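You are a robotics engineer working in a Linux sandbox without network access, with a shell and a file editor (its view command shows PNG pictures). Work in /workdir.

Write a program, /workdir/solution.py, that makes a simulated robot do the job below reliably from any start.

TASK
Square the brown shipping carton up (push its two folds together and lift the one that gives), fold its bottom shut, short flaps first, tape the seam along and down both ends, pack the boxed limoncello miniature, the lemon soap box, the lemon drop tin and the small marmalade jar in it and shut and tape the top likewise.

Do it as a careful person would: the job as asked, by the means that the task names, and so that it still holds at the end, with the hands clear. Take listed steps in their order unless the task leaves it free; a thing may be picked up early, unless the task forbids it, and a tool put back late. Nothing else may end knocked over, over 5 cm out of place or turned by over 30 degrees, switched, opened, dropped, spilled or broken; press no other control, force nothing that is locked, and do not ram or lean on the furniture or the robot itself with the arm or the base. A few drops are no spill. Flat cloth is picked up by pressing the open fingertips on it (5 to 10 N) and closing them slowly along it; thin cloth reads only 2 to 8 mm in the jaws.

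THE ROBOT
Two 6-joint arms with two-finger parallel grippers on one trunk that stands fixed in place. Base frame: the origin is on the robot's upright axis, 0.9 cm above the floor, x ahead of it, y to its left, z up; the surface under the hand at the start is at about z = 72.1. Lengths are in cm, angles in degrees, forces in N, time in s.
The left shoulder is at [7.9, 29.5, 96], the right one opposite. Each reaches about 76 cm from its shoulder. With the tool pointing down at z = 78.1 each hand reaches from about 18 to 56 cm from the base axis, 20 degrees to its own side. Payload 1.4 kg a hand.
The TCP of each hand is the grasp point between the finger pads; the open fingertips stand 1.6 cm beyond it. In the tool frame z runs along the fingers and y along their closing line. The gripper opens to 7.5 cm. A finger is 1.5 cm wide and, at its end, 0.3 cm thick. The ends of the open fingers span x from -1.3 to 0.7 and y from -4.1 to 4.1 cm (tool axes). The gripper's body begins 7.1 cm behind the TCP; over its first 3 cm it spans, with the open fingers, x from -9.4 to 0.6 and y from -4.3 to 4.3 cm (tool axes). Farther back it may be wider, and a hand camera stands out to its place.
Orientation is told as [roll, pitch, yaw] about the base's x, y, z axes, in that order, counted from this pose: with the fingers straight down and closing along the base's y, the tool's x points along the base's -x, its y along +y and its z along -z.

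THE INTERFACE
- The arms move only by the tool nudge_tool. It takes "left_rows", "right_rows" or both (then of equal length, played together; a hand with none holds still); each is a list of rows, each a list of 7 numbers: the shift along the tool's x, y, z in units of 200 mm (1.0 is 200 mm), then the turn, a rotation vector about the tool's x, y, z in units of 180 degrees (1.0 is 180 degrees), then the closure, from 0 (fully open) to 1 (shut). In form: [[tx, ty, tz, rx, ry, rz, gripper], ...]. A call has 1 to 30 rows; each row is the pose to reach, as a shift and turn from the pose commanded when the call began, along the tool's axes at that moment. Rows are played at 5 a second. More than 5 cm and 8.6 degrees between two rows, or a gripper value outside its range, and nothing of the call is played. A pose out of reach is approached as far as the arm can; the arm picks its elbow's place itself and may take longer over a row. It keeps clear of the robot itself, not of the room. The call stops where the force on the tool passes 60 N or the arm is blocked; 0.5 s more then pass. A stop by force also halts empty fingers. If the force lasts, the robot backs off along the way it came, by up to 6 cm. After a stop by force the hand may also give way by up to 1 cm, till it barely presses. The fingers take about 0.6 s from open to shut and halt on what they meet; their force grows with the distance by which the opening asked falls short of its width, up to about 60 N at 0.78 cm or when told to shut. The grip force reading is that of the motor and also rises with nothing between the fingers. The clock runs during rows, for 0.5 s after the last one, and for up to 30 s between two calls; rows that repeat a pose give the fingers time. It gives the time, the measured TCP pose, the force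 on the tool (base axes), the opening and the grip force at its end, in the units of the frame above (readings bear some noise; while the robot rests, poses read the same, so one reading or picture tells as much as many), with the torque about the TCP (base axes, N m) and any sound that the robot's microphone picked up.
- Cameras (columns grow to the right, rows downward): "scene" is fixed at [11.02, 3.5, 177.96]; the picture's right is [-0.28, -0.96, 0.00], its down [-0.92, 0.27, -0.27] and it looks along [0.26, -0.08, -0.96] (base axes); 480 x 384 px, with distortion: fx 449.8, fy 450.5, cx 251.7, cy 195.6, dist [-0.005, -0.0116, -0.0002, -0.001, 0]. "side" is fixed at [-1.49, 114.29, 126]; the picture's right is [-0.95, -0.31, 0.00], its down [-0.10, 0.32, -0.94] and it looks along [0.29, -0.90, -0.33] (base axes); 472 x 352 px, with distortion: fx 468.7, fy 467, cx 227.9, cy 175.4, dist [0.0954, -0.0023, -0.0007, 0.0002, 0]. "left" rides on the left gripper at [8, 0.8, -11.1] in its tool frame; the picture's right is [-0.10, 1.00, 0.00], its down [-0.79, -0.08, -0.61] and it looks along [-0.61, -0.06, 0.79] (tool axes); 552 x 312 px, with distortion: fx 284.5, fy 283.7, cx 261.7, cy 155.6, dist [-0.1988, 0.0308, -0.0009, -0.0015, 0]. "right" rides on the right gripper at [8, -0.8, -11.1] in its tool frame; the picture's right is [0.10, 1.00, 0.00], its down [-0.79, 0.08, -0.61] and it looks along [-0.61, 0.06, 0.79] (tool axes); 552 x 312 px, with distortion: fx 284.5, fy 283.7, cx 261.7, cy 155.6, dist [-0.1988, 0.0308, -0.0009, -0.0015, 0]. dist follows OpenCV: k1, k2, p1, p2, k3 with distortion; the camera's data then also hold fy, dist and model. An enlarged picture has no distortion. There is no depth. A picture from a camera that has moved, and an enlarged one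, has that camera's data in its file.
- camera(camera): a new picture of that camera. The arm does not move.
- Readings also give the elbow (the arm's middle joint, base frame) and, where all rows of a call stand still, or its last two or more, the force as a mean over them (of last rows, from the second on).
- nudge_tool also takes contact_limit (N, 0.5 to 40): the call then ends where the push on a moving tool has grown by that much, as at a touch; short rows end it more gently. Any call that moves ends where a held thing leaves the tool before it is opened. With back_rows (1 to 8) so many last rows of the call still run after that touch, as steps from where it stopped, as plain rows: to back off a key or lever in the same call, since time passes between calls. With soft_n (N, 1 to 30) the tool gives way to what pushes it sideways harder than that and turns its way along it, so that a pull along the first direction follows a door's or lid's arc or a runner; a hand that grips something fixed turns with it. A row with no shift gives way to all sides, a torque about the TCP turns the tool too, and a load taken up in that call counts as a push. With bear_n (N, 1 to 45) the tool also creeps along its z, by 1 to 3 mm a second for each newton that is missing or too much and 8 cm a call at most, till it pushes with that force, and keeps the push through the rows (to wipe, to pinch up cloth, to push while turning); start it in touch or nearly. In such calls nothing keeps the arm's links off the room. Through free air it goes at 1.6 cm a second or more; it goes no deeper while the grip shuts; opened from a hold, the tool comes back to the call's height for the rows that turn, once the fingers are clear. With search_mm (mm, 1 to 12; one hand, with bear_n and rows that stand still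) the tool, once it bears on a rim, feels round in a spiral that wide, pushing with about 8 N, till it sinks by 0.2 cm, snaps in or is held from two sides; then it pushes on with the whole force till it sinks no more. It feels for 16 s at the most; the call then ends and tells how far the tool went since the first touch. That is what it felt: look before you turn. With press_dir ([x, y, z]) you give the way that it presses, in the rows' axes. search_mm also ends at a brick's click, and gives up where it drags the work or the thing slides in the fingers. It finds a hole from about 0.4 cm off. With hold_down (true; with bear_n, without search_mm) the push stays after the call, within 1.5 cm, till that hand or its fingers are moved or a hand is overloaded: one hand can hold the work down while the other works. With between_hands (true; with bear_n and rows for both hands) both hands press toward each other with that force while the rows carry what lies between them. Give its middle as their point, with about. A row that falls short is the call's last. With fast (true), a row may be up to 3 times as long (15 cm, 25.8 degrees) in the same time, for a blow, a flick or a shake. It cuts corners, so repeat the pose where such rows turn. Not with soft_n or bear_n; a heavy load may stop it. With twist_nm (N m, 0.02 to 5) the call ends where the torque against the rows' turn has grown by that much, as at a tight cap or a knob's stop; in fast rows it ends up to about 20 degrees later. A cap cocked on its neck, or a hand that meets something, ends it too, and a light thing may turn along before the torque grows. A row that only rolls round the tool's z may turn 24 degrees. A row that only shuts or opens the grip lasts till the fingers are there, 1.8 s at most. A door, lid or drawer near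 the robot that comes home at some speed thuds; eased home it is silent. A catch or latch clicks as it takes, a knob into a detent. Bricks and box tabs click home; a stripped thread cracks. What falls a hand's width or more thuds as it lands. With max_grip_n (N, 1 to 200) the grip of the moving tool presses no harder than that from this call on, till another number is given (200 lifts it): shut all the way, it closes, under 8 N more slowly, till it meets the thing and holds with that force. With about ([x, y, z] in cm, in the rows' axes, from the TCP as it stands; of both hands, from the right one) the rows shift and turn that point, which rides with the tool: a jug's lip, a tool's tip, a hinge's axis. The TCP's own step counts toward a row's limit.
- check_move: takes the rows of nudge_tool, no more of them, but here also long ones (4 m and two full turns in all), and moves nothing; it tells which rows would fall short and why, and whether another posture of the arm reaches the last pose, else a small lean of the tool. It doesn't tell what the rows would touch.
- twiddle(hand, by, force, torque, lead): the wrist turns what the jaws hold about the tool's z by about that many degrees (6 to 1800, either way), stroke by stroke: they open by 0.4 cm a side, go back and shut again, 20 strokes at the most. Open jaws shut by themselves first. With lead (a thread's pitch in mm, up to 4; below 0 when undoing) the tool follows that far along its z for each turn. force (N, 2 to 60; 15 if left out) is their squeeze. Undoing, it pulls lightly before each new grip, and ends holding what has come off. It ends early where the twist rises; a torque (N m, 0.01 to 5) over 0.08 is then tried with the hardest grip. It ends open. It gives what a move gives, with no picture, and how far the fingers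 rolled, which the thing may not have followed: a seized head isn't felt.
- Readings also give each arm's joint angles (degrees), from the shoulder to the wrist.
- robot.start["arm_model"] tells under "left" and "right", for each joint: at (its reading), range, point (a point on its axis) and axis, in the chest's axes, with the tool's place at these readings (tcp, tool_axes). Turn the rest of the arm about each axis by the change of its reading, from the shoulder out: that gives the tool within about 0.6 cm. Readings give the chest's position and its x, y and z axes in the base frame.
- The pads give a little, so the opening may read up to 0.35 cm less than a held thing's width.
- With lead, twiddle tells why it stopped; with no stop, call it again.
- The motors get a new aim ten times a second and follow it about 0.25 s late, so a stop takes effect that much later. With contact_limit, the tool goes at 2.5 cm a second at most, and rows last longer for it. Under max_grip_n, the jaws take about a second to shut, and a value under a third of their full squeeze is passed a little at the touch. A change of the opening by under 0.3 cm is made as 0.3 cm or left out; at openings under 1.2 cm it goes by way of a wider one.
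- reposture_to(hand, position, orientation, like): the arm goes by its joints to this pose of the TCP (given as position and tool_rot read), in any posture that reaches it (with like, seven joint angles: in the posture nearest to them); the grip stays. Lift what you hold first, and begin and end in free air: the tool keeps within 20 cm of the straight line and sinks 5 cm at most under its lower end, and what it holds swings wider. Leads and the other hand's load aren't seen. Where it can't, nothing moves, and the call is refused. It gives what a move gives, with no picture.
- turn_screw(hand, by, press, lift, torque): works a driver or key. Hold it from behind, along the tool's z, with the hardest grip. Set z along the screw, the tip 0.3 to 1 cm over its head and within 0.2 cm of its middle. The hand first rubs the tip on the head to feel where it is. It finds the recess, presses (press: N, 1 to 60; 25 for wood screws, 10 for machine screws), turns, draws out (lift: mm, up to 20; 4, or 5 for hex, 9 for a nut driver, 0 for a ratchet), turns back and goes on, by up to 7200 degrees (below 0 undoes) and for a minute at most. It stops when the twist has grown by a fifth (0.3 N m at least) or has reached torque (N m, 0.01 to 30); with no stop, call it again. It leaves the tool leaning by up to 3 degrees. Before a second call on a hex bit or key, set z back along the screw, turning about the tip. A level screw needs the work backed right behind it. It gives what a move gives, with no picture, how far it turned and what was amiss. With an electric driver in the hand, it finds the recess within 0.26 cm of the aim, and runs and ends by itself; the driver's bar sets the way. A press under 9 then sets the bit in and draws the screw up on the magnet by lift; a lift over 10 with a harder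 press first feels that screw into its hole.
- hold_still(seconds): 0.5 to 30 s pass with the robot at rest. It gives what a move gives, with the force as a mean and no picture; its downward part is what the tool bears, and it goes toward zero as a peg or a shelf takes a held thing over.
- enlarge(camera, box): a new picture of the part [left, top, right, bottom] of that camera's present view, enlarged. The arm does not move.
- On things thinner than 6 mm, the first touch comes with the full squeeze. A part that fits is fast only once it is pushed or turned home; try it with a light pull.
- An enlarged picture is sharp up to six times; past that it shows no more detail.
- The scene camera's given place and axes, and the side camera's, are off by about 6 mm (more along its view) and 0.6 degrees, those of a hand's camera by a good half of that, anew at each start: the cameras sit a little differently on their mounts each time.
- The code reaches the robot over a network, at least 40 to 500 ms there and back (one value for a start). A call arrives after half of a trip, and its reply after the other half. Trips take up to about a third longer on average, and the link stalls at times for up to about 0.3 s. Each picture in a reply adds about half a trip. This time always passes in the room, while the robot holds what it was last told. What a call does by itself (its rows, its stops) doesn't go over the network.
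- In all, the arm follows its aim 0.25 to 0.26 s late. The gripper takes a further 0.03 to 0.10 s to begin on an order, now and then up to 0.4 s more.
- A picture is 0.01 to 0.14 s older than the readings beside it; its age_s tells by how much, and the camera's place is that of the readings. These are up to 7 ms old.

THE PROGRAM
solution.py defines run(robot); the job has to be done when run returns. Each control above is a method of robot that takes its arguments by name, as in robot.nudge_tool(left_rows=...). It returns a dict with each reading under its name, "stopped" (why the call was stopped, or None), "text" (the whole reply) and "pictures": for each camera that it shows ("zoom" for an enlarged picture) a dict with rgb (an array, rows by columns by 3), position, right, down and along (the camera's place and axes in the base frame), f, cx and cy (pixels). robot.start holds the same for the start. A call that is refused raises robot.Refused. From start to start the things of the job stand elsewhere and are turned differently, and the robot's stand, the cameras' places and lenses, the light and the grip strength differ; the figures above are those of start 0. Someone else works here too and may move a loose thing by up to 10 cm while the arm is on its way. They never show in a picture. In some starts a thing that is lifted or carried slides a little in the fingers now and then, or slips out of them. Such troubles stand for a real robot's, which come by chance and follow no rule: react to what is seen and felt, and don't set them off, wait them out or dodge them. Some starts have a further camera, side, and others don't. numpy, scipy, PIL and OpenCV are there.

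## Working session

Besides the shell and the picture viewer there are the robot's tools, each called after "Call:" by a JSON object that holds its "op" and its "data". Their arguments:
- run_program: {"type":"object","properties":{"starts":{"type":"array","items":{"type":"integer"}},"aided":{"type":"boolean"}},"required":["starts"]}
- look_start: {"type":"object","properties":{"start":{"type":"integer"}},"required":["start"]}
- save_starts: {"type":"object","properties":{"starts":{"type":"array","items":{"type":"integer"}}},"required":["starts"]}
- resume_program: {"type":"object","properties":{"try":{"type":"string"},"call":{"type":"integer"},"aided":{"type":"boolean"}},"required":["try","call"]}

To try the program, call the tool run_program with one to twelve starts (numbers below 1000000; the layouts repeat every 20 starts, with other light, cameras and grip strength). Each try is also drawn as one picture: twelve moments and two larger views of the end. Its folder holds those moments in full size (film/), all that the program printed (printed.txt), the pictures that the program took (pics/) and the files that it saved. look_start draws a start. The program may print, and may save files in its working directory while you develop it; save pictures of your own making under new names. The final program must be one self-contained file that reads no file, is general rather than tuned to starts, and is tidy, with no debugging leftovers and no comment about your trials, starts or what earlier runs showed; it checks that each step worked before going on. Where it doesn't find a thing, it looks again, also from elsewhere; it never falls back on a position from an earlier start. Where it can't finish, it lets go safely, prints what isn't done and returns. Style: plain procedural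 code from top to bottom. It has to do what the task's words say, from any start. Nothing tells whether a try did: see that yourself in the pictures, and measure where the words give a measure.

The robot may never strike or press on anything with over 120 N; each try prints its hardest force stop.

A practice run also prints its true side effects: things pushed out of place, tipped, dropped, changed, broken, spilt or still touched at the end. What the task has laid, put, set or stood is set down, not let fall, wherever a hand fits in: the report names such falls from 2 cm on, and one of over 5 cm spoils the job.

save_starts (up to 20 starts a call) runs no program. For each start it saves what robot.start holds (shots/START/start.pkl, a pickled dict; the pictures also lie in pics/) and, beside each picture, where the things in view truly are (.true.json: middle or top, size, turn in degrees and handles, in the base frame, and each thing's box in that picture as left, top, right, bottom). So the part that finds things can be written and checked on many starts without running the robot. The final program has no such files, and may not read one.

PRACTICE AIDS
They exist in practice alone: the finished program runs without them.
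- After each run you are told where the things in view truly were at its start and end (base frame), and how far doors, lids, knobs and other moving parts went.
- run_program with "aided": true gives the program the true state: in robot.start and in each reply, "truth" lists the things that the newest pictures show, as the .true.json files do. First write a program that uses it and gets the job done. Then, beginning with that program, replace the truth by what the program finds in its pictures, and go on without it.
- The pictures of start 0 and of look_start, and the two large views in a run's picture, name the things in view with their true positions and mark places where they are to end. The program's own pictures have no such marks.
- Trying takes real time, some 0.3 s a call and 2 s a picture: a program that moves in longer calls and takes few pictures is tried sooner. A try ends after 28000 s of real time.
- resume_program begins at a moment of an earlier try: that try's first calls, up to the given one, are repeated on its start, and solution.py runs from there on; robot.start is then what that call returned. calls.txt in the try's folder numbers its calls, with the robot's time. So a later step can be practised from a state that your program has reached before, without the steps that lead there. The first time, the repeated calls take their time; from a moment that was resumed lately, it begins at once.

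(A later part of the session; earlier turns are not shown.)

```bash
cd /workdir; ls; wc -l src/*.py exp/*.py tools/*.py; cat src/base.py
```

```text
exp
pics
runs
shots
solution.py
src
start0
tools
view
  313 src/base.py
  163 src/dev.py
  129 src/find.py
   90 src/handle.py
  158 src/plan.py
  196 src/see.py
  112 src/square.py
   22 exp/c1.py
   17 exp/e1.py
   37 exp/e10.py
   16 exp/e11.py
    8 exp/e12.py
   40 exp/e13.py
   12 exp/e2.py
   22 exp/e3.py
    7 exp/e4.py
   15 exp/e5.py
   33 exp/e6.py
   15 exp/e7.py
    5 exp/e8.py
   22 exp/e9.py
   20 exp/g1.py
   20 exp/g2.py
   10 tools/build.py
   20 tools/cal0.py
   16 tools/cal1.py
   20 tools/cal2.py
   10 tools/cal3.py
    8 tools/cal4.py
   23 tools/dry.py
    5 tools/film.py
    9 tools/last.py
   16 tools/lib.py
   26 tools/maps.py
   17 tools/mont.py
   14 tools/stiff.py
   20 tools/tips.py
 1686 total
import math

import cv2
import numpy as np
from scipy import ndimage, optimize
from scipy.spatial.transform import Rotation

HANDS = ('left', 'right')
SIDE = {'left': 1.0, 'right': -1.0}
UP = np.array([0.0, 0.0, 1.0])
FINGERS_DOWN = np.diag([-1.0, 1.0, -1.0])
FULL_GAP = 7.5
S = {}


class Failed(Exception):
    """A step could not be done."""


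# ---------------------------------------------------------------- poses

def vec(*a):
    return np.array(a, float)


def unit(v):
    v = np.asarray(v, float)
    return v / (np.linalg.norm(v) + 1e-12)


def rot(axis, degrees):
    return cv2.Rodrigues(unit(axis) * math.radians(degrees))[0]


def rotvec(R):
    return np.degrees(Rotation.from_matrix(R).as_rotvec())


def from_rotvec(v):
    return cv2.Rodrigues(np.radians(np.asarray(v, float)))[0]


def pose(p=(0, 0, 0), R=np.eye(3)):
    """A 4 x 4 pose, or a stack of them."""
    T = np.zeros(np.broadcast_shapes(np.shape(p)[:-1], np.shape(R)[:-2]) + (4, 4))
    T[..., :3, :3], T[..., :3, 3], T[..., 3, 3] = R, p, 1
    return T


def inv(T):
    return pose(-T[:3, :3].T @ T[:3, 3], T[:3, :3].T)


def at(T, p):
    return np.asarray(p, float) @ T[:3, :3].T + T[:3, 3]


def shifted(T, d):
    return pose(T[:3, 3] + d, T[:3, :3])


def turned(T, point, axis, degrees):
    R = rot(axis, degrees)
    return pose(point + R @ (T[:3, 3] - point), R @ T[:3, :3])


def axes(z, x):
    """Rotation whose z is given and whose x is as near as possible to the given one."""
    z = unit(z)
    x = unit(np.asarray(x, float) - z * np.dot(x, z))
    return np.column_stack([x, np.cross(z, x), z])


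def down(yaw=0.0):
    return rot(UP, yaw) @ FINGERS_DOWN


def heading(v):
    return math.degrees(math.atan2(v[1], v[0]))


def toward(degrees):
    return vec(math.cos(math.radians(degrees)), math.sin(math.radians(degrees)), 0)


def wrap(a, period=360.0):
    return (a + period / 2) % period - period / 2


def between(A, B, t):
    return pose(A[:3, 3] * (1 - t) + B[:3, 3] * t, A[:3, :3] @ from_rotvec(t * rotvec(A[:3, :3].T @ B[:3, :3])))


def apart(A, B):
    return np.linalg.norm(A[:3, 3] - B[:3, 3]), np.linalg.norm(rotvec(A[:3, :3].T @ B[:3, :3]))


# ---------------------------------------------------------------- the arms

JOINT_RANGE = np.array([[-148, 173], [-88, 118], [2, 175], [-88, 88], [2, 178], [-118, 118]], float)
UPPER_ARM, FOREARM, ELBOW_OFFSET, WRIST_LINK = 26.4, 25.22, 13.76, 7.4
JOINT_STIFFNESS = vec(80, 80, 80, 10, 10, 10)
TIP = vec(0.5, 0, 1.6)
SAG = vec(0, 2.5, 0.3, 4.5, 3, 0)
WRIST_IN_TOOL = vec(-4.4, 0, -16.63)


def solve_arm(hand, T):
    """Joint angles, the least room to a joint's end (degrees) and points of the arm, for one tool pose or many."""
    side = SIDE[hand]
    foot = vec(6, 30 * side, 96)
    x, y, z = T[..., :3, 0], T[..., :3, 1], T[..., :3, 2]
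    wrist = T[..., :3, 3] + T[..., :3, :3] @ WRIST_IN_TOOL
    azimuth = np.arctan2(wrist[..., 1] - foot[1], wrist[..., 0] - foot[0])
    out = np.stack([np.cos(azimuth), np.sin(azimuth), 0 * azimuth], -1)
    across = np.stack([-out[..., 1], out[..., 0], out[..., 2]], -1)

    def way(angle):
        return out * np.sin(angle)[..., None] + UP * np.cos(angle)[..., None]

    lean = np.arcsin(np.clip((z * across).sum(-1), -1, 1))
    pitch = np.arctan2((z * out).sum(-1), z[..., 2]) % (2 * math.pi)
    shoulder = foot + 2 * out
    bend = wrist - WRIST_LINK * way(pitch)
    r, h = ((bend - shoulder) * out).sum(-1), bend[..., 2] - foot[2]
    span = np.hypot(r, h)
    knee = np.arccos(np.clip((span ** 2 - UPPER_ARM ** 2 - FOREARM ** 2) / (2 * UPPER_ARM * FOREARM), -1, 1))
    lift = np.arctan2(r, h) - np.arctan2(FOREARM * np.sin(knee), UPPER_ARM + FOREARM * np.cos(knee))
    back = way(pitch + math.pi / 2)
    roll = np.arctan2((back * y).sum(-1), (back * x).sum(-1))
    knee = knee + math.radians(ELBOW_OFFSET)
    q = np.degrees(np.stack([-side * azimuth, lift, knee, pitch - lift - knee, math.pi / 2 + side * lean, side * roll], -1))
    ends = JOINT_RANGE + np.abs(S['offsets'][hand])[:, None] * (1, -1)
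    room = np.minimum(np.minimum(q - ends[:, 0], ends[:, 1] - q).min(-1), 6 * (UPPER_ARM + FOREARM - span))
    elbow = shoulder + UPPER_ARM * way(lift)
    crook = elbow + 6 * way(lift + knee - math.pi / 2) + 3 * way(lift + knee)
    return q, room, np.stack([shoulder, elbow, crook, bend, bend - 5.5 * back, wrist - 6 * back, wrist], -2)


ARM_CHAIN = np.array([(1 - t) * np.eye(7)[a] + t * np.eye(7)[b] for a, b, ts in (
    (0, 1, (0.4, 0.6, 0.8, 1)), (2, 3, (0, 0.2, 0.4, 0.6, 0.8, 1)), (4, 5, (0.3, 1)), (5, 6, (1,))) for t in ts])
ARM_RADII = vec(3.8, 3.8, 4, 4.8, 4.2, 3.6, 3.4, 3.4, 3.6, 4.2, 3, 3.7, 3.5)
PLATE = (pose((4, 0, 82.2)), vec(12, 42, 3.3))


def hand_balls(hand, opening):
    """Balls (tool frame, with radius) that cover the hand; the first FINGER_BALLS are the fingertips."""
    outline = [(0.45, 1.4, 0.2), (0.3, 0, 0.3), (-1, 0, 0.3), (0.1, -1.8, 0.55), (-2.6, -1.8, 0.55), (-0.3, -3.8, 0.9),
               (-2.3, -3.8, 0.9), (-4.6, -3.8, 0.9), (-0.5, -6, 1.2), (-3, -6, 1.2), (-5.6, -6, 1.2), (-8.2, -6.2, 1.2)]
    balls = [(x, s * (opening / 2 + 0.8 * r), z, r) for x, z, r in outline for s in (1, -1)]
    balls += [(x, y, -7.8, 1.2) for x in (-0.5, -4.4, -8.3) for y in (-3.4, 0, 3.4)]
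    balls += [(-4.4, 0, -10.5, 3.1), (-4.4, 0, -13.5, 3.1), (-8, 0, -9.8, 1.6)]
    balls += [(x, 0.8 * SIDE[hand], -12.4, r) for x, r in ((1, 0.9), (3.5, 0.9), (6, 0.9), (9, 2.0))]
    return np.array(balls)


FINGER_BALLS = 6


def arm_balls(hand, T, opening, held=None):
    """Room to the joints' ends, and middles and radii of balls that cover hand, load and arm."""
    _, room, points = solve_arm(hand, T)
    local = hand_balls(hand, opening)
    if held is not None:
        local = np.vstack([local, held])
    middles = local[:, :3] @ np.swapaxes(T[..., :3, :3], -1, -2) + T[..., None, :3, 3]
    return room, np.concatenate([middles, ARM_CHAIN @ points], -2), np.r_[local[:, 3], ARM_RADII]


def box_distance(points, box):
    d = np.abs((points - box[0][..., None, :3, 3]) @ box[0][..., :3, :3]) - box[1]
    return np.linalg.norm(np.maximum(d, 0), axis=-1) + np.minimum(d.max(-1), 0)


def tool_pose(hand, q):
    """The tool pose at these joint angles, for one set or many."""
    side = SIDE[hand]
    q = np.radians(q)[..., None]
    out = np.cos(q[..., 0, :]) * vec(1, 0, 0) - side * np.sin(q[..., 0, :]) * vec(0, 1, 0)
    across = np.cross(UP, out)
    upper, fore, link = [out * np.sin(a) + UP * np.cos(a) for a in (
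        q[..., 1, :], q[..., 1:3, :].sum(-2) - math.radians(ELBOW_OFFSET), q[..., 1:4, :].sum(-2))]
    wrist = vec(6, 30 * side, 96) + 2 * out + UPPER_ARM * upper + FOREARM * fore + WRIST_LINK * link
    z = link * np.sin(q[..., 4, :]) - side * across * np.cos(q[..., 4, :])
    back = np.cross(across, link)
    x = back * np.cos(q[..., 5, :]) - side * np.cross(z, back) * np.sin(q[..., 5, :])
    R = np.stack([x, np.cross(z, x), z], -1)
    return pose(wrist - R @ WRIST_IN_TOOL, R)


def eased(hand, T, room=6.0):
    """The pose, with the fingers tilted away from the shoulder as far as it takes to reach it."""
    out = unit((T[:3, 3] - vec(6, 30 * SIDE[hand], 0)) * vec(1, 1, 0))
    for tilt in range(0, 91, 2):
        other = turned(T, T[:3, 3], np.cross(out, UP), tilt)
        if solve_arm(hand, other)[1] >= room:
            return other
    return T


def jacobian(hand, q, point):
    """How far a point of the tool moves (m) for a radian of each joint."""
    T = tool_pose(hand, q[..., None, :] + np.eye(7, 6) * math.degrees(1e-3))
    places = T[..., :3, :3] @ point + T[..., :3, 3]
    return (places[..., :6, :] - places[..., 6:, :]) * 10


def corrected(hand, T, sense=1):
    """The true pose for one that the motors read; with sense -1, the reverse."""
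    q = solve_arm(hand, T)[0]
    return tool_pose(hand, q + sense * (S['offsets'][hand] - SAG * jacobian(hand, q, vec(-3, 0, -10))[..., 2]))


def pressing(hand, T, *pushes):
    """The aim under which the soft arm, held at T, exerts these (force, point of the tool) pairs."""
    q, room, _ = solve_arm(hand, T)
    if room < 1:
        raise Failed('the %s hand cannot reach %s %s' % (hand, np.round(T[:3, 3]), np.round(q)))
    torque = sum(jacobian(hand, q, point) @ push for push, point in pushes)
    q = np.clip(q + np.degrees(torque / JOINT_STIFFNESS), *(JOINT_RANGE + (np.abs(S['offsets'][hand]) + 2)[:, None] * (1, -1)).T)
    return tool_pose(hand, q)


def note(reply):
    """Keeps the readings of a reply."""
    if 'left_position' in reply:
        S['reading'] = reply
    return reply


def read_pose(hand):
    r = S['reading']
    turn = Rotation.from_euler('xyz', r[hand + '_tool_rot'], degrees=True).as_matrix()
    return pose(r[hand + '_position'], turn @ FINGERS_DOWN)


def measured(hand):
    return corrected(hand, read_pose(hand))


def gap(hand):
    return S['reading'][hand + '_finger_gap']


def force(hand):
    return np.array(S['reading'][hand + '_force'], float)


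def play(paths, gaps=None, **options):
    """Plays tool poses (base frame, five a second); gives the reason if the robot stopped early."""
    count = max(len(p) for p in paths.values())
    gaps = gaps or {}
    for hand, path in paths.items():
        for T in path:
            room, middles, radii = arm_balls(hand, T, S['gap'][hand])
            if room < 1 or (box_distance(middles, PLATE) - radii).min() < 1.8:
                raise Failed('the %s hand cannot reach %s %s room %.1f plate %.1f' % (hand, np.round(T[:3, 3]), np.round(solve_arm(hand, T)[0]), room, (box_distance(middles, PLATE) - radii).min()))
    for first in range(0, count, 30):
        rows = {}
        for hand, path in paths.items():
            start = inv(S['sent'][hand])
            wanted = np.broadcast_to(gaps.get(hand, S['gap'][hand]), count)
            rows[hand + '_rows'] = []
            for i in range(first, min(first + 30, count)):
                T = path[min(i, len(path) - 1)]
                S['sent'][hand] = corrected(hand, T, -1)
                step = start @ S['sent'][hand]
                rows[hand + '_rows'].append([float(v) for v in (*step[:3, 3] / 20, *rotvec(step[:3, :3]) / 180,
                                                                np.clip(1 - wanted[i] / FULL_GAP, 0, 1))])
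            S['aim'][hand], S['gap'][hand] = T, float(wanted[i])
        reply = note(S['robot'].nudge_tool(**rows, **options))
        if 'out of reach' in reply['text']:
            raise Failed('a hand fell short')
        if reply['stopped']:
            for hand in paths:
                S['aim'][hand], S['sent'][hand] = measured(hand), read_pose(hand)
            return reply['stopped']
    return None


def move(speed=15.0, turn_speed=40.0, gaps=None, wait=0, options=None, **goals):
    """Takes one hand or both together along straight lines through the given poses."""
    goals = {hand: g if isinstance(g, list) else [g] for hand, g in goals.items()}
    paths = {hand: [] for hand in goals}
    last = {hand: S['aim'][hand] for hand in goals}
    for k in range(max(len(g) for g in goals.values())):
        ends = {hand: g[min(k, len(g) - 1)] for hand, g in goals.items()}
        lengths = [apart(last[hand], ends[hand]) for hand in goals]
        n = max(1, *(math.ceil(max(d * 5 / speed, a * 5 / turn_speed) - 1e-6) for d, a in lengths))
        for hand in goals:
            paths[hand] += [between(last[hand], ends[hand], (i + 1) / n) for i in range(n)]
        last = ends
    for hand in goals:
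        paths[hand] += [last[hand]] * wait
    return play(paths, gaps, **(options or {}))


def grip(wait=3, options=None, **gaps):
    return play({hand: [S['aim'][hand]] * wait for hand in gaps}, gaps, **(options or {}))


def begin(robot):
    S.clear()
    S['robot'] = robot
    note(robot.start)
    S['offsets'] = {hand: np.zeros(6) for hand in HANDS}
    S['mounts'] = {camera: np.eye(4) for camera in HANDS + ('scene',)}
    S['sent'] = {hand: read_pose(hand) for hand in HANDS}
    S['aim'] = {hand: measured(hand) for hand in HANDS}
    S['gap'] = {hand: FULL_GAP for hand in HANDS}
    S['held'] = {hand: None for hand in HANDS}
    S['things'] = {}
```

```bash
cd /workdir; cat src/plan.py src/see.py
```

```text
# ---------------------------------------------------------------- the carton's shape

LENGTH, WIDTH, HEIGHT, BOARD, FLAP = 22.0, 15.0, 10.1, 0.35, 7.55
WALLS = ('front', 'right', 'back', 'left')
ENDS = {'bottom': -1, 'top': 1}


def panels(K, angle=90.0, folds=None):
    """Boxes (pose, half sizes) of walls and flaps. K is the carton's middle: x along the long walls, y to its top."""
    half = WIDTH / 2 * vec(math.cos(math.radians(angle)), 0, math.sin(math.radians(angle)))
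    corners = [vec(x * LENGTH / 2, 0, 0) + s * half for x, s in ((-1, -1), (1, -1), (1, 1), (-1, 1))]
    boxes = {}
    for i, wall in enumerate(WALLS):
        a, b = corners[i], corners[(i + 1) % 4]
        span, height = np.linalg.norm(b - a) / 2, HEIGHT / 2 - BOARD * (i % 2)
        W = K @ pose((a + b) / 2, axes(np.cross(b - a, (0, 1, 0)), b - a)) @ pose((0, 0, -BOARD / 2))
        boxes[wall] = (W, vec(span, height, BOARD / 2))
        for end, s in ENDS.items():
            hinge = W @ pose((0, s * height, 0), rot((s, 0, 0), (folds or {}).get((wall, end), 0.0)))
            boxes[wall, end] = (hinge @ pose((0, s * FLAP / 2, 0)), vec(span - BOARD, FLAP / 2, BOARD / 2))
    return boxes


# ---------------------------------------------------------------- keeping clear

def other(hand):
    return HANDS[hand == 'left']


def clearance(hand, T, opening=None, boxes=None, touching=False, partner=True):
    """Room to the joints' ends and distance to all that is known, for a stack of tool poses."""
    room, middles, radii = arm_balls(hand, T, S['gap'][hand] if opening is None else opening, S['held'][hand])
    if boxes is None:
        boxes = [box for thing in S['things'].values() for box in thing]
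    free = middles[..., 2] - S['table']
    for box in boxes:
        free = np.minimum(free, box_distance(middles, box))
    if touching:
        free[..., :len(FINGER_SLACK)] += FINGER_SLACK
    free = np.minimum(free, box_distance(middles, PLATE) - 1.5)
    for side in (1, -1):
        foot = box_distance(middles[..., :-len(ARM_RADII), :], (pose((6, 30 * side, 92)), vec(6, 6, 8)))
        free[..., :-len(ARM_RADII)] = np.minimum(free[..., :-len(ARM_RADII)], foot - 1.5)
    if partner is not False:
        mate = other(hand)
        _, theirs, sizes = arm_balls(mate, measured(mate) if partner is True else partner, S['gap'][mate], S['held'][mate])
        square = (middles ** 2).sum(-1)[..., None] + (theirs ** 2).sum(-1)[..., None, :] - 2 * middles @ np.swapaxes(theirs, -1, -2)
        free = np.minimum(free, (np.sqrt(np.maximum(square, 0)) - sizes).min(-1) - 1.5)
    return room, (free - radii).min(-1)


FINGER_SLACK = np.repeat([9, 9, 9, 2, 2, 1.2, 1.2, 1.2], 2)


def joint_line(hand, a, b, step=3.5, turn_step=8.0):
    """Tool poses along a straight line between two sets of joint angles."""
    T = tool_pose(hand, np.linspace(a, b, 13))
    shift = np.linalg.norm(np.diff(T[:, :3, 3], axis=0), axis=1).max()
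    turn = np.linalg.norm(rotvec(T[1:, :3, :3] @ np.swapaxes(T[:-1, :3, :3], 1, 2)), axis=1).max()
    return tool_pose(hand, np.linspace(a, b, 2 + int(12 * max(shift / step, turn / turn_step)))[1:])


def route(hand, start, goal, margin=3.0):
    """Tool poses of a clear way between two poses, by up to two stations."""
    ends = np.array([start, goal])
    a, b = solve_arm(hand, ends)[0]
    end_room = clearance(hand, ends)[1] - 0.3

    def clear(p, q):
        T = joint_line(hand, p, q, 2.0, 5.0)
        away = np.linalg.norm(T[:, None, :3, 3] - ends[:, :3, 3], axis=-1)
        return (clearance(hand, T)[1] >= np.minimum(margin, (end_room + 0.2 * away).min(1))).all()

    def length(*way):
        return sum(np.linalg.norm((p - q) * vec(1, 1, 0.7, 0.4, 0.4, 0.25), axis=-1) for p, q in zip(way, way[1:]))

    way = [a, b]
    if not clear(a, b):
        dice = np.random.default_rng(0)
        stations = a + (b - a) * dice.random((900, 1)) + dice.normal(size=(900, 6)) * dice.uniform(4, 35, (900, 1))
        stations = np.clip(stations, JOINT_RANGE[:, 0] + vec(5, 5, 30, 5, 8, 5), JOINT_RANGE[:, 1] - 8)
        T = tool_pose(hand, stations)
        stations = stations[(clearance(hand, T)[1] > margin) & (np.abs(solve_arm(hand, T)[0] - stations).max(1) < 1)]
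        firsts, lasts = [], []
        for q in stations[np.argsort(length(a, stations, b))]:
            first, last = clear(a, q), clear(q, b)
            ways = [[a, q, b]] if first and last else [[a, q, p, b] for p in lasts[:5] if first] + [[a, p, q, b] for p in firsts[:5] if last]
            way = next((w for w in ways if len(w) == 3 or clear(w[1], w[2])), None)
            if way:
                break
            firsts, lasts = firsts + [q] * int(first), lasts + [q] * int(last)
        else:
            raise Failed('no clear way for the %s hand' % hand)
    return [T for p, q in zip(way, way[1:]) for T in joint_line(hand, p, q)]


def travel(hand, goal, opening=None):
    """Takes a hand through free air to a pose."""
    if solve_arm(hand, goal)[1] < 1:
        raise Failed('the %s hand cannot reach %s %s' % (hand, np.round(goal[:3, 3]), np.round(solve_arm(hand, goal)[0])))
    before = S['gap'][hand]
    S['gap'][hand] = max(before, opening or 0)
    if play({hand: route(hand, S['aim'][hand], goal) + [goal]}, {hand: before if opening is None else opening}):
        raise Failed('the %s hand met something on its way' % hand)


def slanted(azimuths, leans, rolls):
    """All hand rotations with the fingers leaning so far from straight down toward these headings, and so rolled."""
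    grid = np.stack(np.meshgrid(azimuths, -np.asarray(leans, float), rolls, indexing='ij'), -1).reshape(-1, 3)
    return Rotation.from_euler('ZYZ', grid, degrees=True).as_matrix() @ FINGERS_DOWN


def placed(points, R, spot=TIP):
    """Tool poses that put a spot of the hand at these points; for a stack of rotations, one row of poses for each."""
    R = R[:, None] if R.ndim == 3 else R
    return pose(np.asarray(points, float) - R @ np.asarray(spot, float), R)


def merits(hand, paths, bonus=0.0, enough=2.5, **settings):
    """How well each of these paths (paths x poses x 4 x 4) keeps clear of things and of the joints' ends."""
    room = solve_arm(hand, paths)[1].min(1)
    able = room > 3
    if not able.any():
        raise Failed('the %s hand cannot reach %s' % (hand, np.round(paths[0, 0, :3, 3])))
    free = np.full(len(paths), -99.0)
    free[able] = clearance(hand, paths[able], **settings)[1].min(1)
    least = np.minimum(free, room / 6)
    return np.minimum(least, enough) + 3 * np.minimum(least - 0.5, 0) + 0.05 * np.minimum(free, 6) + 0.01 * np.minimum(room, 30) + bonus


def choose(hand, paths, bonus=0.0, enough=2.5, **settings):
    """Which of these paths is the best, and its merit."""
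    merit = merits(hand, paths, bonus, enough, **settings)
    k = np.argmax(merit)
    dbg_choice(hand, paths[k], settings)
    return k, merit[k]


def hands_apart(left, right, opening):
    """The least distance between the two arms, for stacks of poses."""
    (_, a, radii), (_, b, _) = arm_balls('left', left, opening), arm_balls('right', right, opening)
    square = (a ** 2).sum(-1)[..., None] + (b ** 2).sum(-1)[..., None, :] - 2 * a @ np.swapaxes(b, -1, -2)
    return (np.sqrt(np.maximum(square, 0)) - radii - radii[:, None]).min((-1, -2))


def choose_pair(paths, bonus, enough=1.5, **settings):
    """The best two paths to be played together, one of each hand's."""
    best = {}
    for hand in HANDS:
        merit = merits(hand, paths[hand], bonus[hand], enough, partner=False, **settings)
        order = np.argsort(-merit)[:max(1, np.sum(merit > merit.max() - 4))]
        order = order[np.unique(np.geomspace(1, len(order), 70).astype(int) - 1)]
        best[hand] = paths[hand][order], merit[order]
    free = np.array([hands_apart(path, best['right'][0], settings['opening']).min(1) for path in best['left'][0]])
    total = best['left'][1][:, None] + best['right'][1] + np.minimum(free, 3) + 3 * np.minimum(free - 1.5, 0)
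    pair = {hand: best[hand][0][k] for hand, k in zip(HANDS, np.unravel_index(total.argmax(), total.shape))}
    dbg_choice('left', pair['left'], dict(settings, partner=pair['right'])); dbg_choice('right', pair['right'], dict(settings, partner=False))
    return pair
# ---------------------------------------------------------------- pictures

def project(view, points, camera=None):
    """Pixels and depths of points."""
    p = at(inv(view['pose'] if camera is None else camera), points)
    depth = np.maximum(p[..., 2], 0.5)
    x, y = np.clip(p[..., 0] / depth, -2.5, 2.5), np.clip(p[..., 1] / depth, -2.5, 2.5)
    k1, k2, p1, p2, k3 = view['dist']
    r = x * x + y * y
    gain = 1 + np.polyval([k3, k2, k1, 0], np.minimum(r, 2.5))
    bent = np.stack([x * gain + 2 * p1 * x * y + p2 * (r + 2 * x * x), y * gain + p1 * (r + 2 * y * y) + 2 * p2 * x * y], -1)
    return bent * view['focal'] + view['centre'], p[..., 2]


def sample(image, pixels, outside=0):
    pixels = np.asarray(pixels, np.float32)
    grid = pixels.reshape(-1, 1, 2) if pixels.ndim < 3 else pixels
    found = cv2.remap(np.asarray(image, np.float32), grid, None, cv2.INTER_LINEAR, borderValue=(outside,) * 3)
    return found.reshape(pixels.shape[:-1] + image.shape[2:])


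CUBE = np.array([(x, y, z) for x in (-1, 1) for y in (-1, 1) for z in (-1, 1)], float)
STAR = np.vstack([np.eye(3), -np.eye(3), CUBE / math.sqrt(3)])
ROBOT_PARTS = (range(0, 24, 2), range(1, 24, 2), range(24, 36), range(36, 39), [39], range(-13, -9), range(-10, -3), range(-4, 0), [-1, 34])


def paint(mask, view, points):
    """Marks the outline of these points in a mask."""
    pixels, depth = project(view, points)
    if (depth > 2.5).sum() > 2:
        cv2.fillConvexPoly(mask, cv2.convexHull(pixels[depth > 2.5].round().astype(np.int32)), 1)
    return mask


def camera_pose(view):
    carrier = corrected(view['owner'], view['read']) if view['owner'] in HANDS else np.eye(4)
    return carrier @ view['given'] @ S['mounts'][view['owner']]


def view_of(picture, owner):
    """A picture with its camera, its warmth and brightness, and a mask of where the robot shows in it."""
    rgb = np.asarray(picture['rgb'], np.float32)
    view = {'pose': pose(picture['position'], axes(picture['along'], picture['right'])), 'rgb': rgb,
            'focal': vec(picture['f'], picture.get('fy') or picture['f']), 'centre': vec(picture['cx'], picture['cy']),
            'dist': vec(*picture['dist']) if picture.get('dist') is not None else np.zeros(5)}
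    view['owner'] = owner
    if owner in HANDS:
        view['read'] = read_pose(owner)
    view['given'] = inv(view.get('read', np.eye(4))) @ view['pose']
    view['pose'] = camera_pose(view)
    soft = np.log(cv2.GaussianBlur(rgb, (0, 0), 0.6) + 8)
    view['warmth'], view['light'] = soft[..., 0] - soft[..., 2], soft[..., :2].mean(-1)
    view['hidden'] = np.zeros(rgb.shape[:2], np.uint8)
    for hand in HANDS:
        _, middles, radii = arm_balls(hand, measured(hand), gap(hand))
        for part in ROBOT_PARTS[:3] if hand == owner else ROBOT_PARTS:
            grown = radii[part] + (0.45 if hand == owner else 1.0)
            paint(view['hidden'], view, (middles[part, None] + STAR * grown[:, None, None]).reshape(-1, 3))
    return view


def look(camera='scene', middle=None, radius=26.0):
    """A new view; of the scene camera, enlarged round a point if one is given."""
    if middle is None:
        return view_of(S['robot'].camera(camera=camera)['pictures'][camera], camera)
    whole = view_of(S['robot'].start['pictures']['scene'], 'scene') if 'whole' not in S else S['whole']
    pixel, depth = project(whole, middle)
    size = vec(*whole['rgb'].shape[1::-1])
    half = size * min(0.5, whole['focal'][0] * radius / depth / size.min())
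    pixel = np.clip(pixel, half, size - half)
    box = [int(v) for v in np.r_[pixel - half, pixel + half]]
    return view_of(S['robot'].enlarge(camera='scene', box=box)['pictures']['zoom'], 'scene')


MAP_CELL = 0.5
MAP = np.stack(np.meshgrid(np.arange(-5, 105, MAP_CELL), np.arange(-105, 65, MAP_CELL), 0.0, indexing='ij'), -1)[:, :, 0]


def from_above(view, image, height, outside=0):
    """An image of the view laid on the map, as if all that it shows lay at this height."""
    return sample(image, project(view, MAP + UP * height)[0], outside)


def stamp(yaw, low, high):
    """A turned rectangle, given by two corners, as a kernel that takes the mean over the map."""
    cells = np.arange(-60, 61) * MAP_CELL
    local = np.stack(np.meshgrid(cells, cells, indexing='ij'), -1) @ rot(UP, yaw)[:2, :2]
    inside = ((local >= low) & (local <= high)).all(-1).astype(np.float32)
    return inside / inside.sum()


def mean_over(image, kernel):
    return cv2.filter2D(np.asarray(image, np.float32), -1, kernel, borderType=cv2.BORDER_CONSTANT)


# ---------------------------------------------------------------- fitting boxes to pictures

def cast(eye, targets, boxes):
    """For rays from the eye through the targets: the share of the way to the first hit, and the box and face axis hit."""
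    share, which, face = np.full(len(targets), np.inf), np.full(len(targets), -1), np.zeros(len(targets), int)
    for i, (T, half) in enumerate(boxes):
        start, way = at(inv(T), eye), (targets - eye) @ T[:3, :3] + 1e-9
        a, b = (-half - start) / way, (half - start) / way
        enter = np.minimum(a, b)
        hit = (enter.max(1) < np.maximum(a, b).min(1)) & (enter.max(1) < share) & (enter.max(1) > 0)
        share[hit], which[hit], face[hit] = enter.max(1)[hit], i, enter.argmax(1)[hit]
    return share, which, face


def edge_marks(view, camera, boxes):
    """Points on the visible edges of card panels: box, own place, normal in the picture and weights of the three cues."""
    which, local, along = [], [], []
    for i, (T, half) in enumerate(boxes):
        for axis in (0, 1):
            steps = np.linspace(0.4 - half[axis], half[axis] - 0.4, int(2.5 * half[axis]))
            for corner in CUBE[CUBE[:, axis] > 0] * half * (1 - np.eye(3)[axis]):
                local.append(corner + np.outer(steps, np.eye(3)[axis]))
                which += [i] * len(steps)
                along += [T[:3, axis]] * len(steps)
    which, local, along = np.array(which), np.vstack(local), np.array(along)
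    points, eye = mark_places(boxes, which, local), camera[:3, 3]
    pixels, depth = project(view, points, camera)
    aside = np.cross(along, points - eye)
    aside *= (0.6 * depth / view['focal'][0] / np.linalg.norm(aside, axis=1))[:, None]
    normal = project(view, points + aside, camera)[0] - pixels
    normal /= np.linalg.norm(normal, axis=1)[:, None] + 1e-9
    (_, box_a, face_a), (_, box_b, face_b) = cast(eye, points - aside, boxes), cast(eye, points + aside, boxes)
    facing = np.array([T[:3, 2] for T, _ in boxes])
    inner = (box_a >= 0) & (box_b >= 0)
    flap = np.array([abs(half[1] - FLAP / 2) < 0.3 for _, half in boxes] + [False])
    cut = (flap[box_a] & (face_a < 2)) * 1.0 - (flap[box_b] & (face_b < 2))
    outline = ((box_b >= 0) * 1.0 - (box_a >= 0)) * np.where(cut == 0, 1, 0.4)
    crease = inner & (face_a == 2) & (face_b == 2) & (np.abs((facing[box_a] * facing[box_b]).sum(1)) < 0.9)
    cues = np.column_stack([outline, 0.6 * cut, crease])
    keep = cues.any(1) & (depth > 3) & (sample(view['hidden'], pixels, 1) == 0) & ((1 - cast(eye, points, boxes)[0]) * depth < 0.05)
    return which[keep], local[keep], normal[keep], cues[keep]


def mark_places(boxes, which, local):
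    T = np.array([box[0] for box in boxes])[which]
    return np.einsum('nij,nj->ni', T[:, :3, :3], local) + T[:, :3, 3]


def edge_scores(view, pixels, normal, cues, reach):
    """How much each place, in half pixels along each mark's normal, looks like its edge (0 to 1)."""
    line = pixels[:, None] + normal[:, None] * np.arange(-reach - 1, reach + 1.1, 0.5)[:, None]
    warmth, light, hidden = sample(view['warmth'], line), sample(view['light'], line), sample(view['hidden'], line, 1) > 0
    warmth, light = (warmth[:, 4:] - warmth[:, :-4]) / 0.12, (light[:, 4:] - light[:, :-4]) / 0.15
    step = np.maximum(cues[:, :1] * warmth + cues[:, 1:2] * light + cues[:, 2:] * np.abs(light), 0)
    return np.where(hidden[:, 4:] | hidden[:, :-4], 0.1, step ** 2 / (1 + step ** 2))


def best_shift(scores, slopes, middle, spread):
    """The change of the unknowns that brings most marks on to edges, by a random search that narrows."""
    dice = np.random.default_rng(0)
    mean, cover, half = middle * 0, np.diag(spread ** 2), scores.shape[1] // 2
    cover *= min(1, (half / 4) ** 2 / np.mean((slopes ** 2) @ spread ** 2))
    for blur in np.geomspace(half / 5, 1.5, 9):
        table = ndimage.gaussian_filter1d(ndimage.maximum_filter1d(scores, 1 + int(blur), 1), blur / 1.5, 1, mode='constant')
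        tries = dice.multivariate_normal(mean, cover, 500)
        place = np.clip(np.round(2 * tries @ slopes.T).astype(int) + half, 0, 2 * half)
        merit = table[np.arange(len(table)), place].mean(1) - 0.004 * (((tries - middle) / spread) ** 2).sum(1)
        elite = tries[np.argsort(-merit)[:50]]
        mean, cover = elite.mean(0), 0.85 * np.atleast_2d(np.cov(elite.T)) + 0.15 * cover
    return mean


def fit_edges(model, guess, spread, views, reaches=(30, 12, 3, 2)):
    """Fits the unknowns of model(x) -> (boxes, cameras); gives them, the share of marks on edges and their information."""
    x, spread = np.array(guess, float), np.array(spread, float)
    for reach in reaches:
        boxes, cameras = model(x)
        marks = [edge_marks(view, camera, boxes) for view, camera in zip(views, cameras)]
        used = [i for i, m in enumerate(marks) if len(m[0]) > 10]
        if not used:
            return x, 0.0, np.diag(spread ** -2)

        def pixels(values):
            boxes, cameras = model(values)
            return [project(views[i], mark_places(boxes, *marks[i][:2]), cameras[i])[0] for i in used]

        now, normal = pixels(x), np.vstack([marks[i][2] for i in used])
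        slopes = np.column_stack([((np.vstack(pixels(x + d)) - np.vstack(now)) * normal).sum(1) for d in np.eye(len(x)) * 0.01]) / 0.01
        scores = np.vstack([edge_scores(views[i], p, *marks[i][2:], reach) for i, p in zip(used, now)])
        if reach > 4:
            x = x + best_shift(scores, slopes, guess - x, spread)
            continue
        sharp = (scores / (1 - scores) + 1e-6) ** 3
        offset = sharp @ np.arange(-reach, reach + 0.1, 0.5) / sharp.sum(1)
        change = 0 * x
        for _ in range(6):
            weight = scores.max(1) ** 2 / (1 + ((offset - slopes @ change) / 0.7) ** 2) ** 2
            information = 0.1 * (slopes.T * weight) @ slopes + np.diag(spread ** -2)
            change = np.linalg.solve(information, 0.1 * slopes.T @ (weight * offset) + (guess - x) / spread ** 2)
        x = x + change
    return x, np.mean((scores.max(1) > 0.4) & (np.abs(offset - slopes @ change) < 1.2)), information
```

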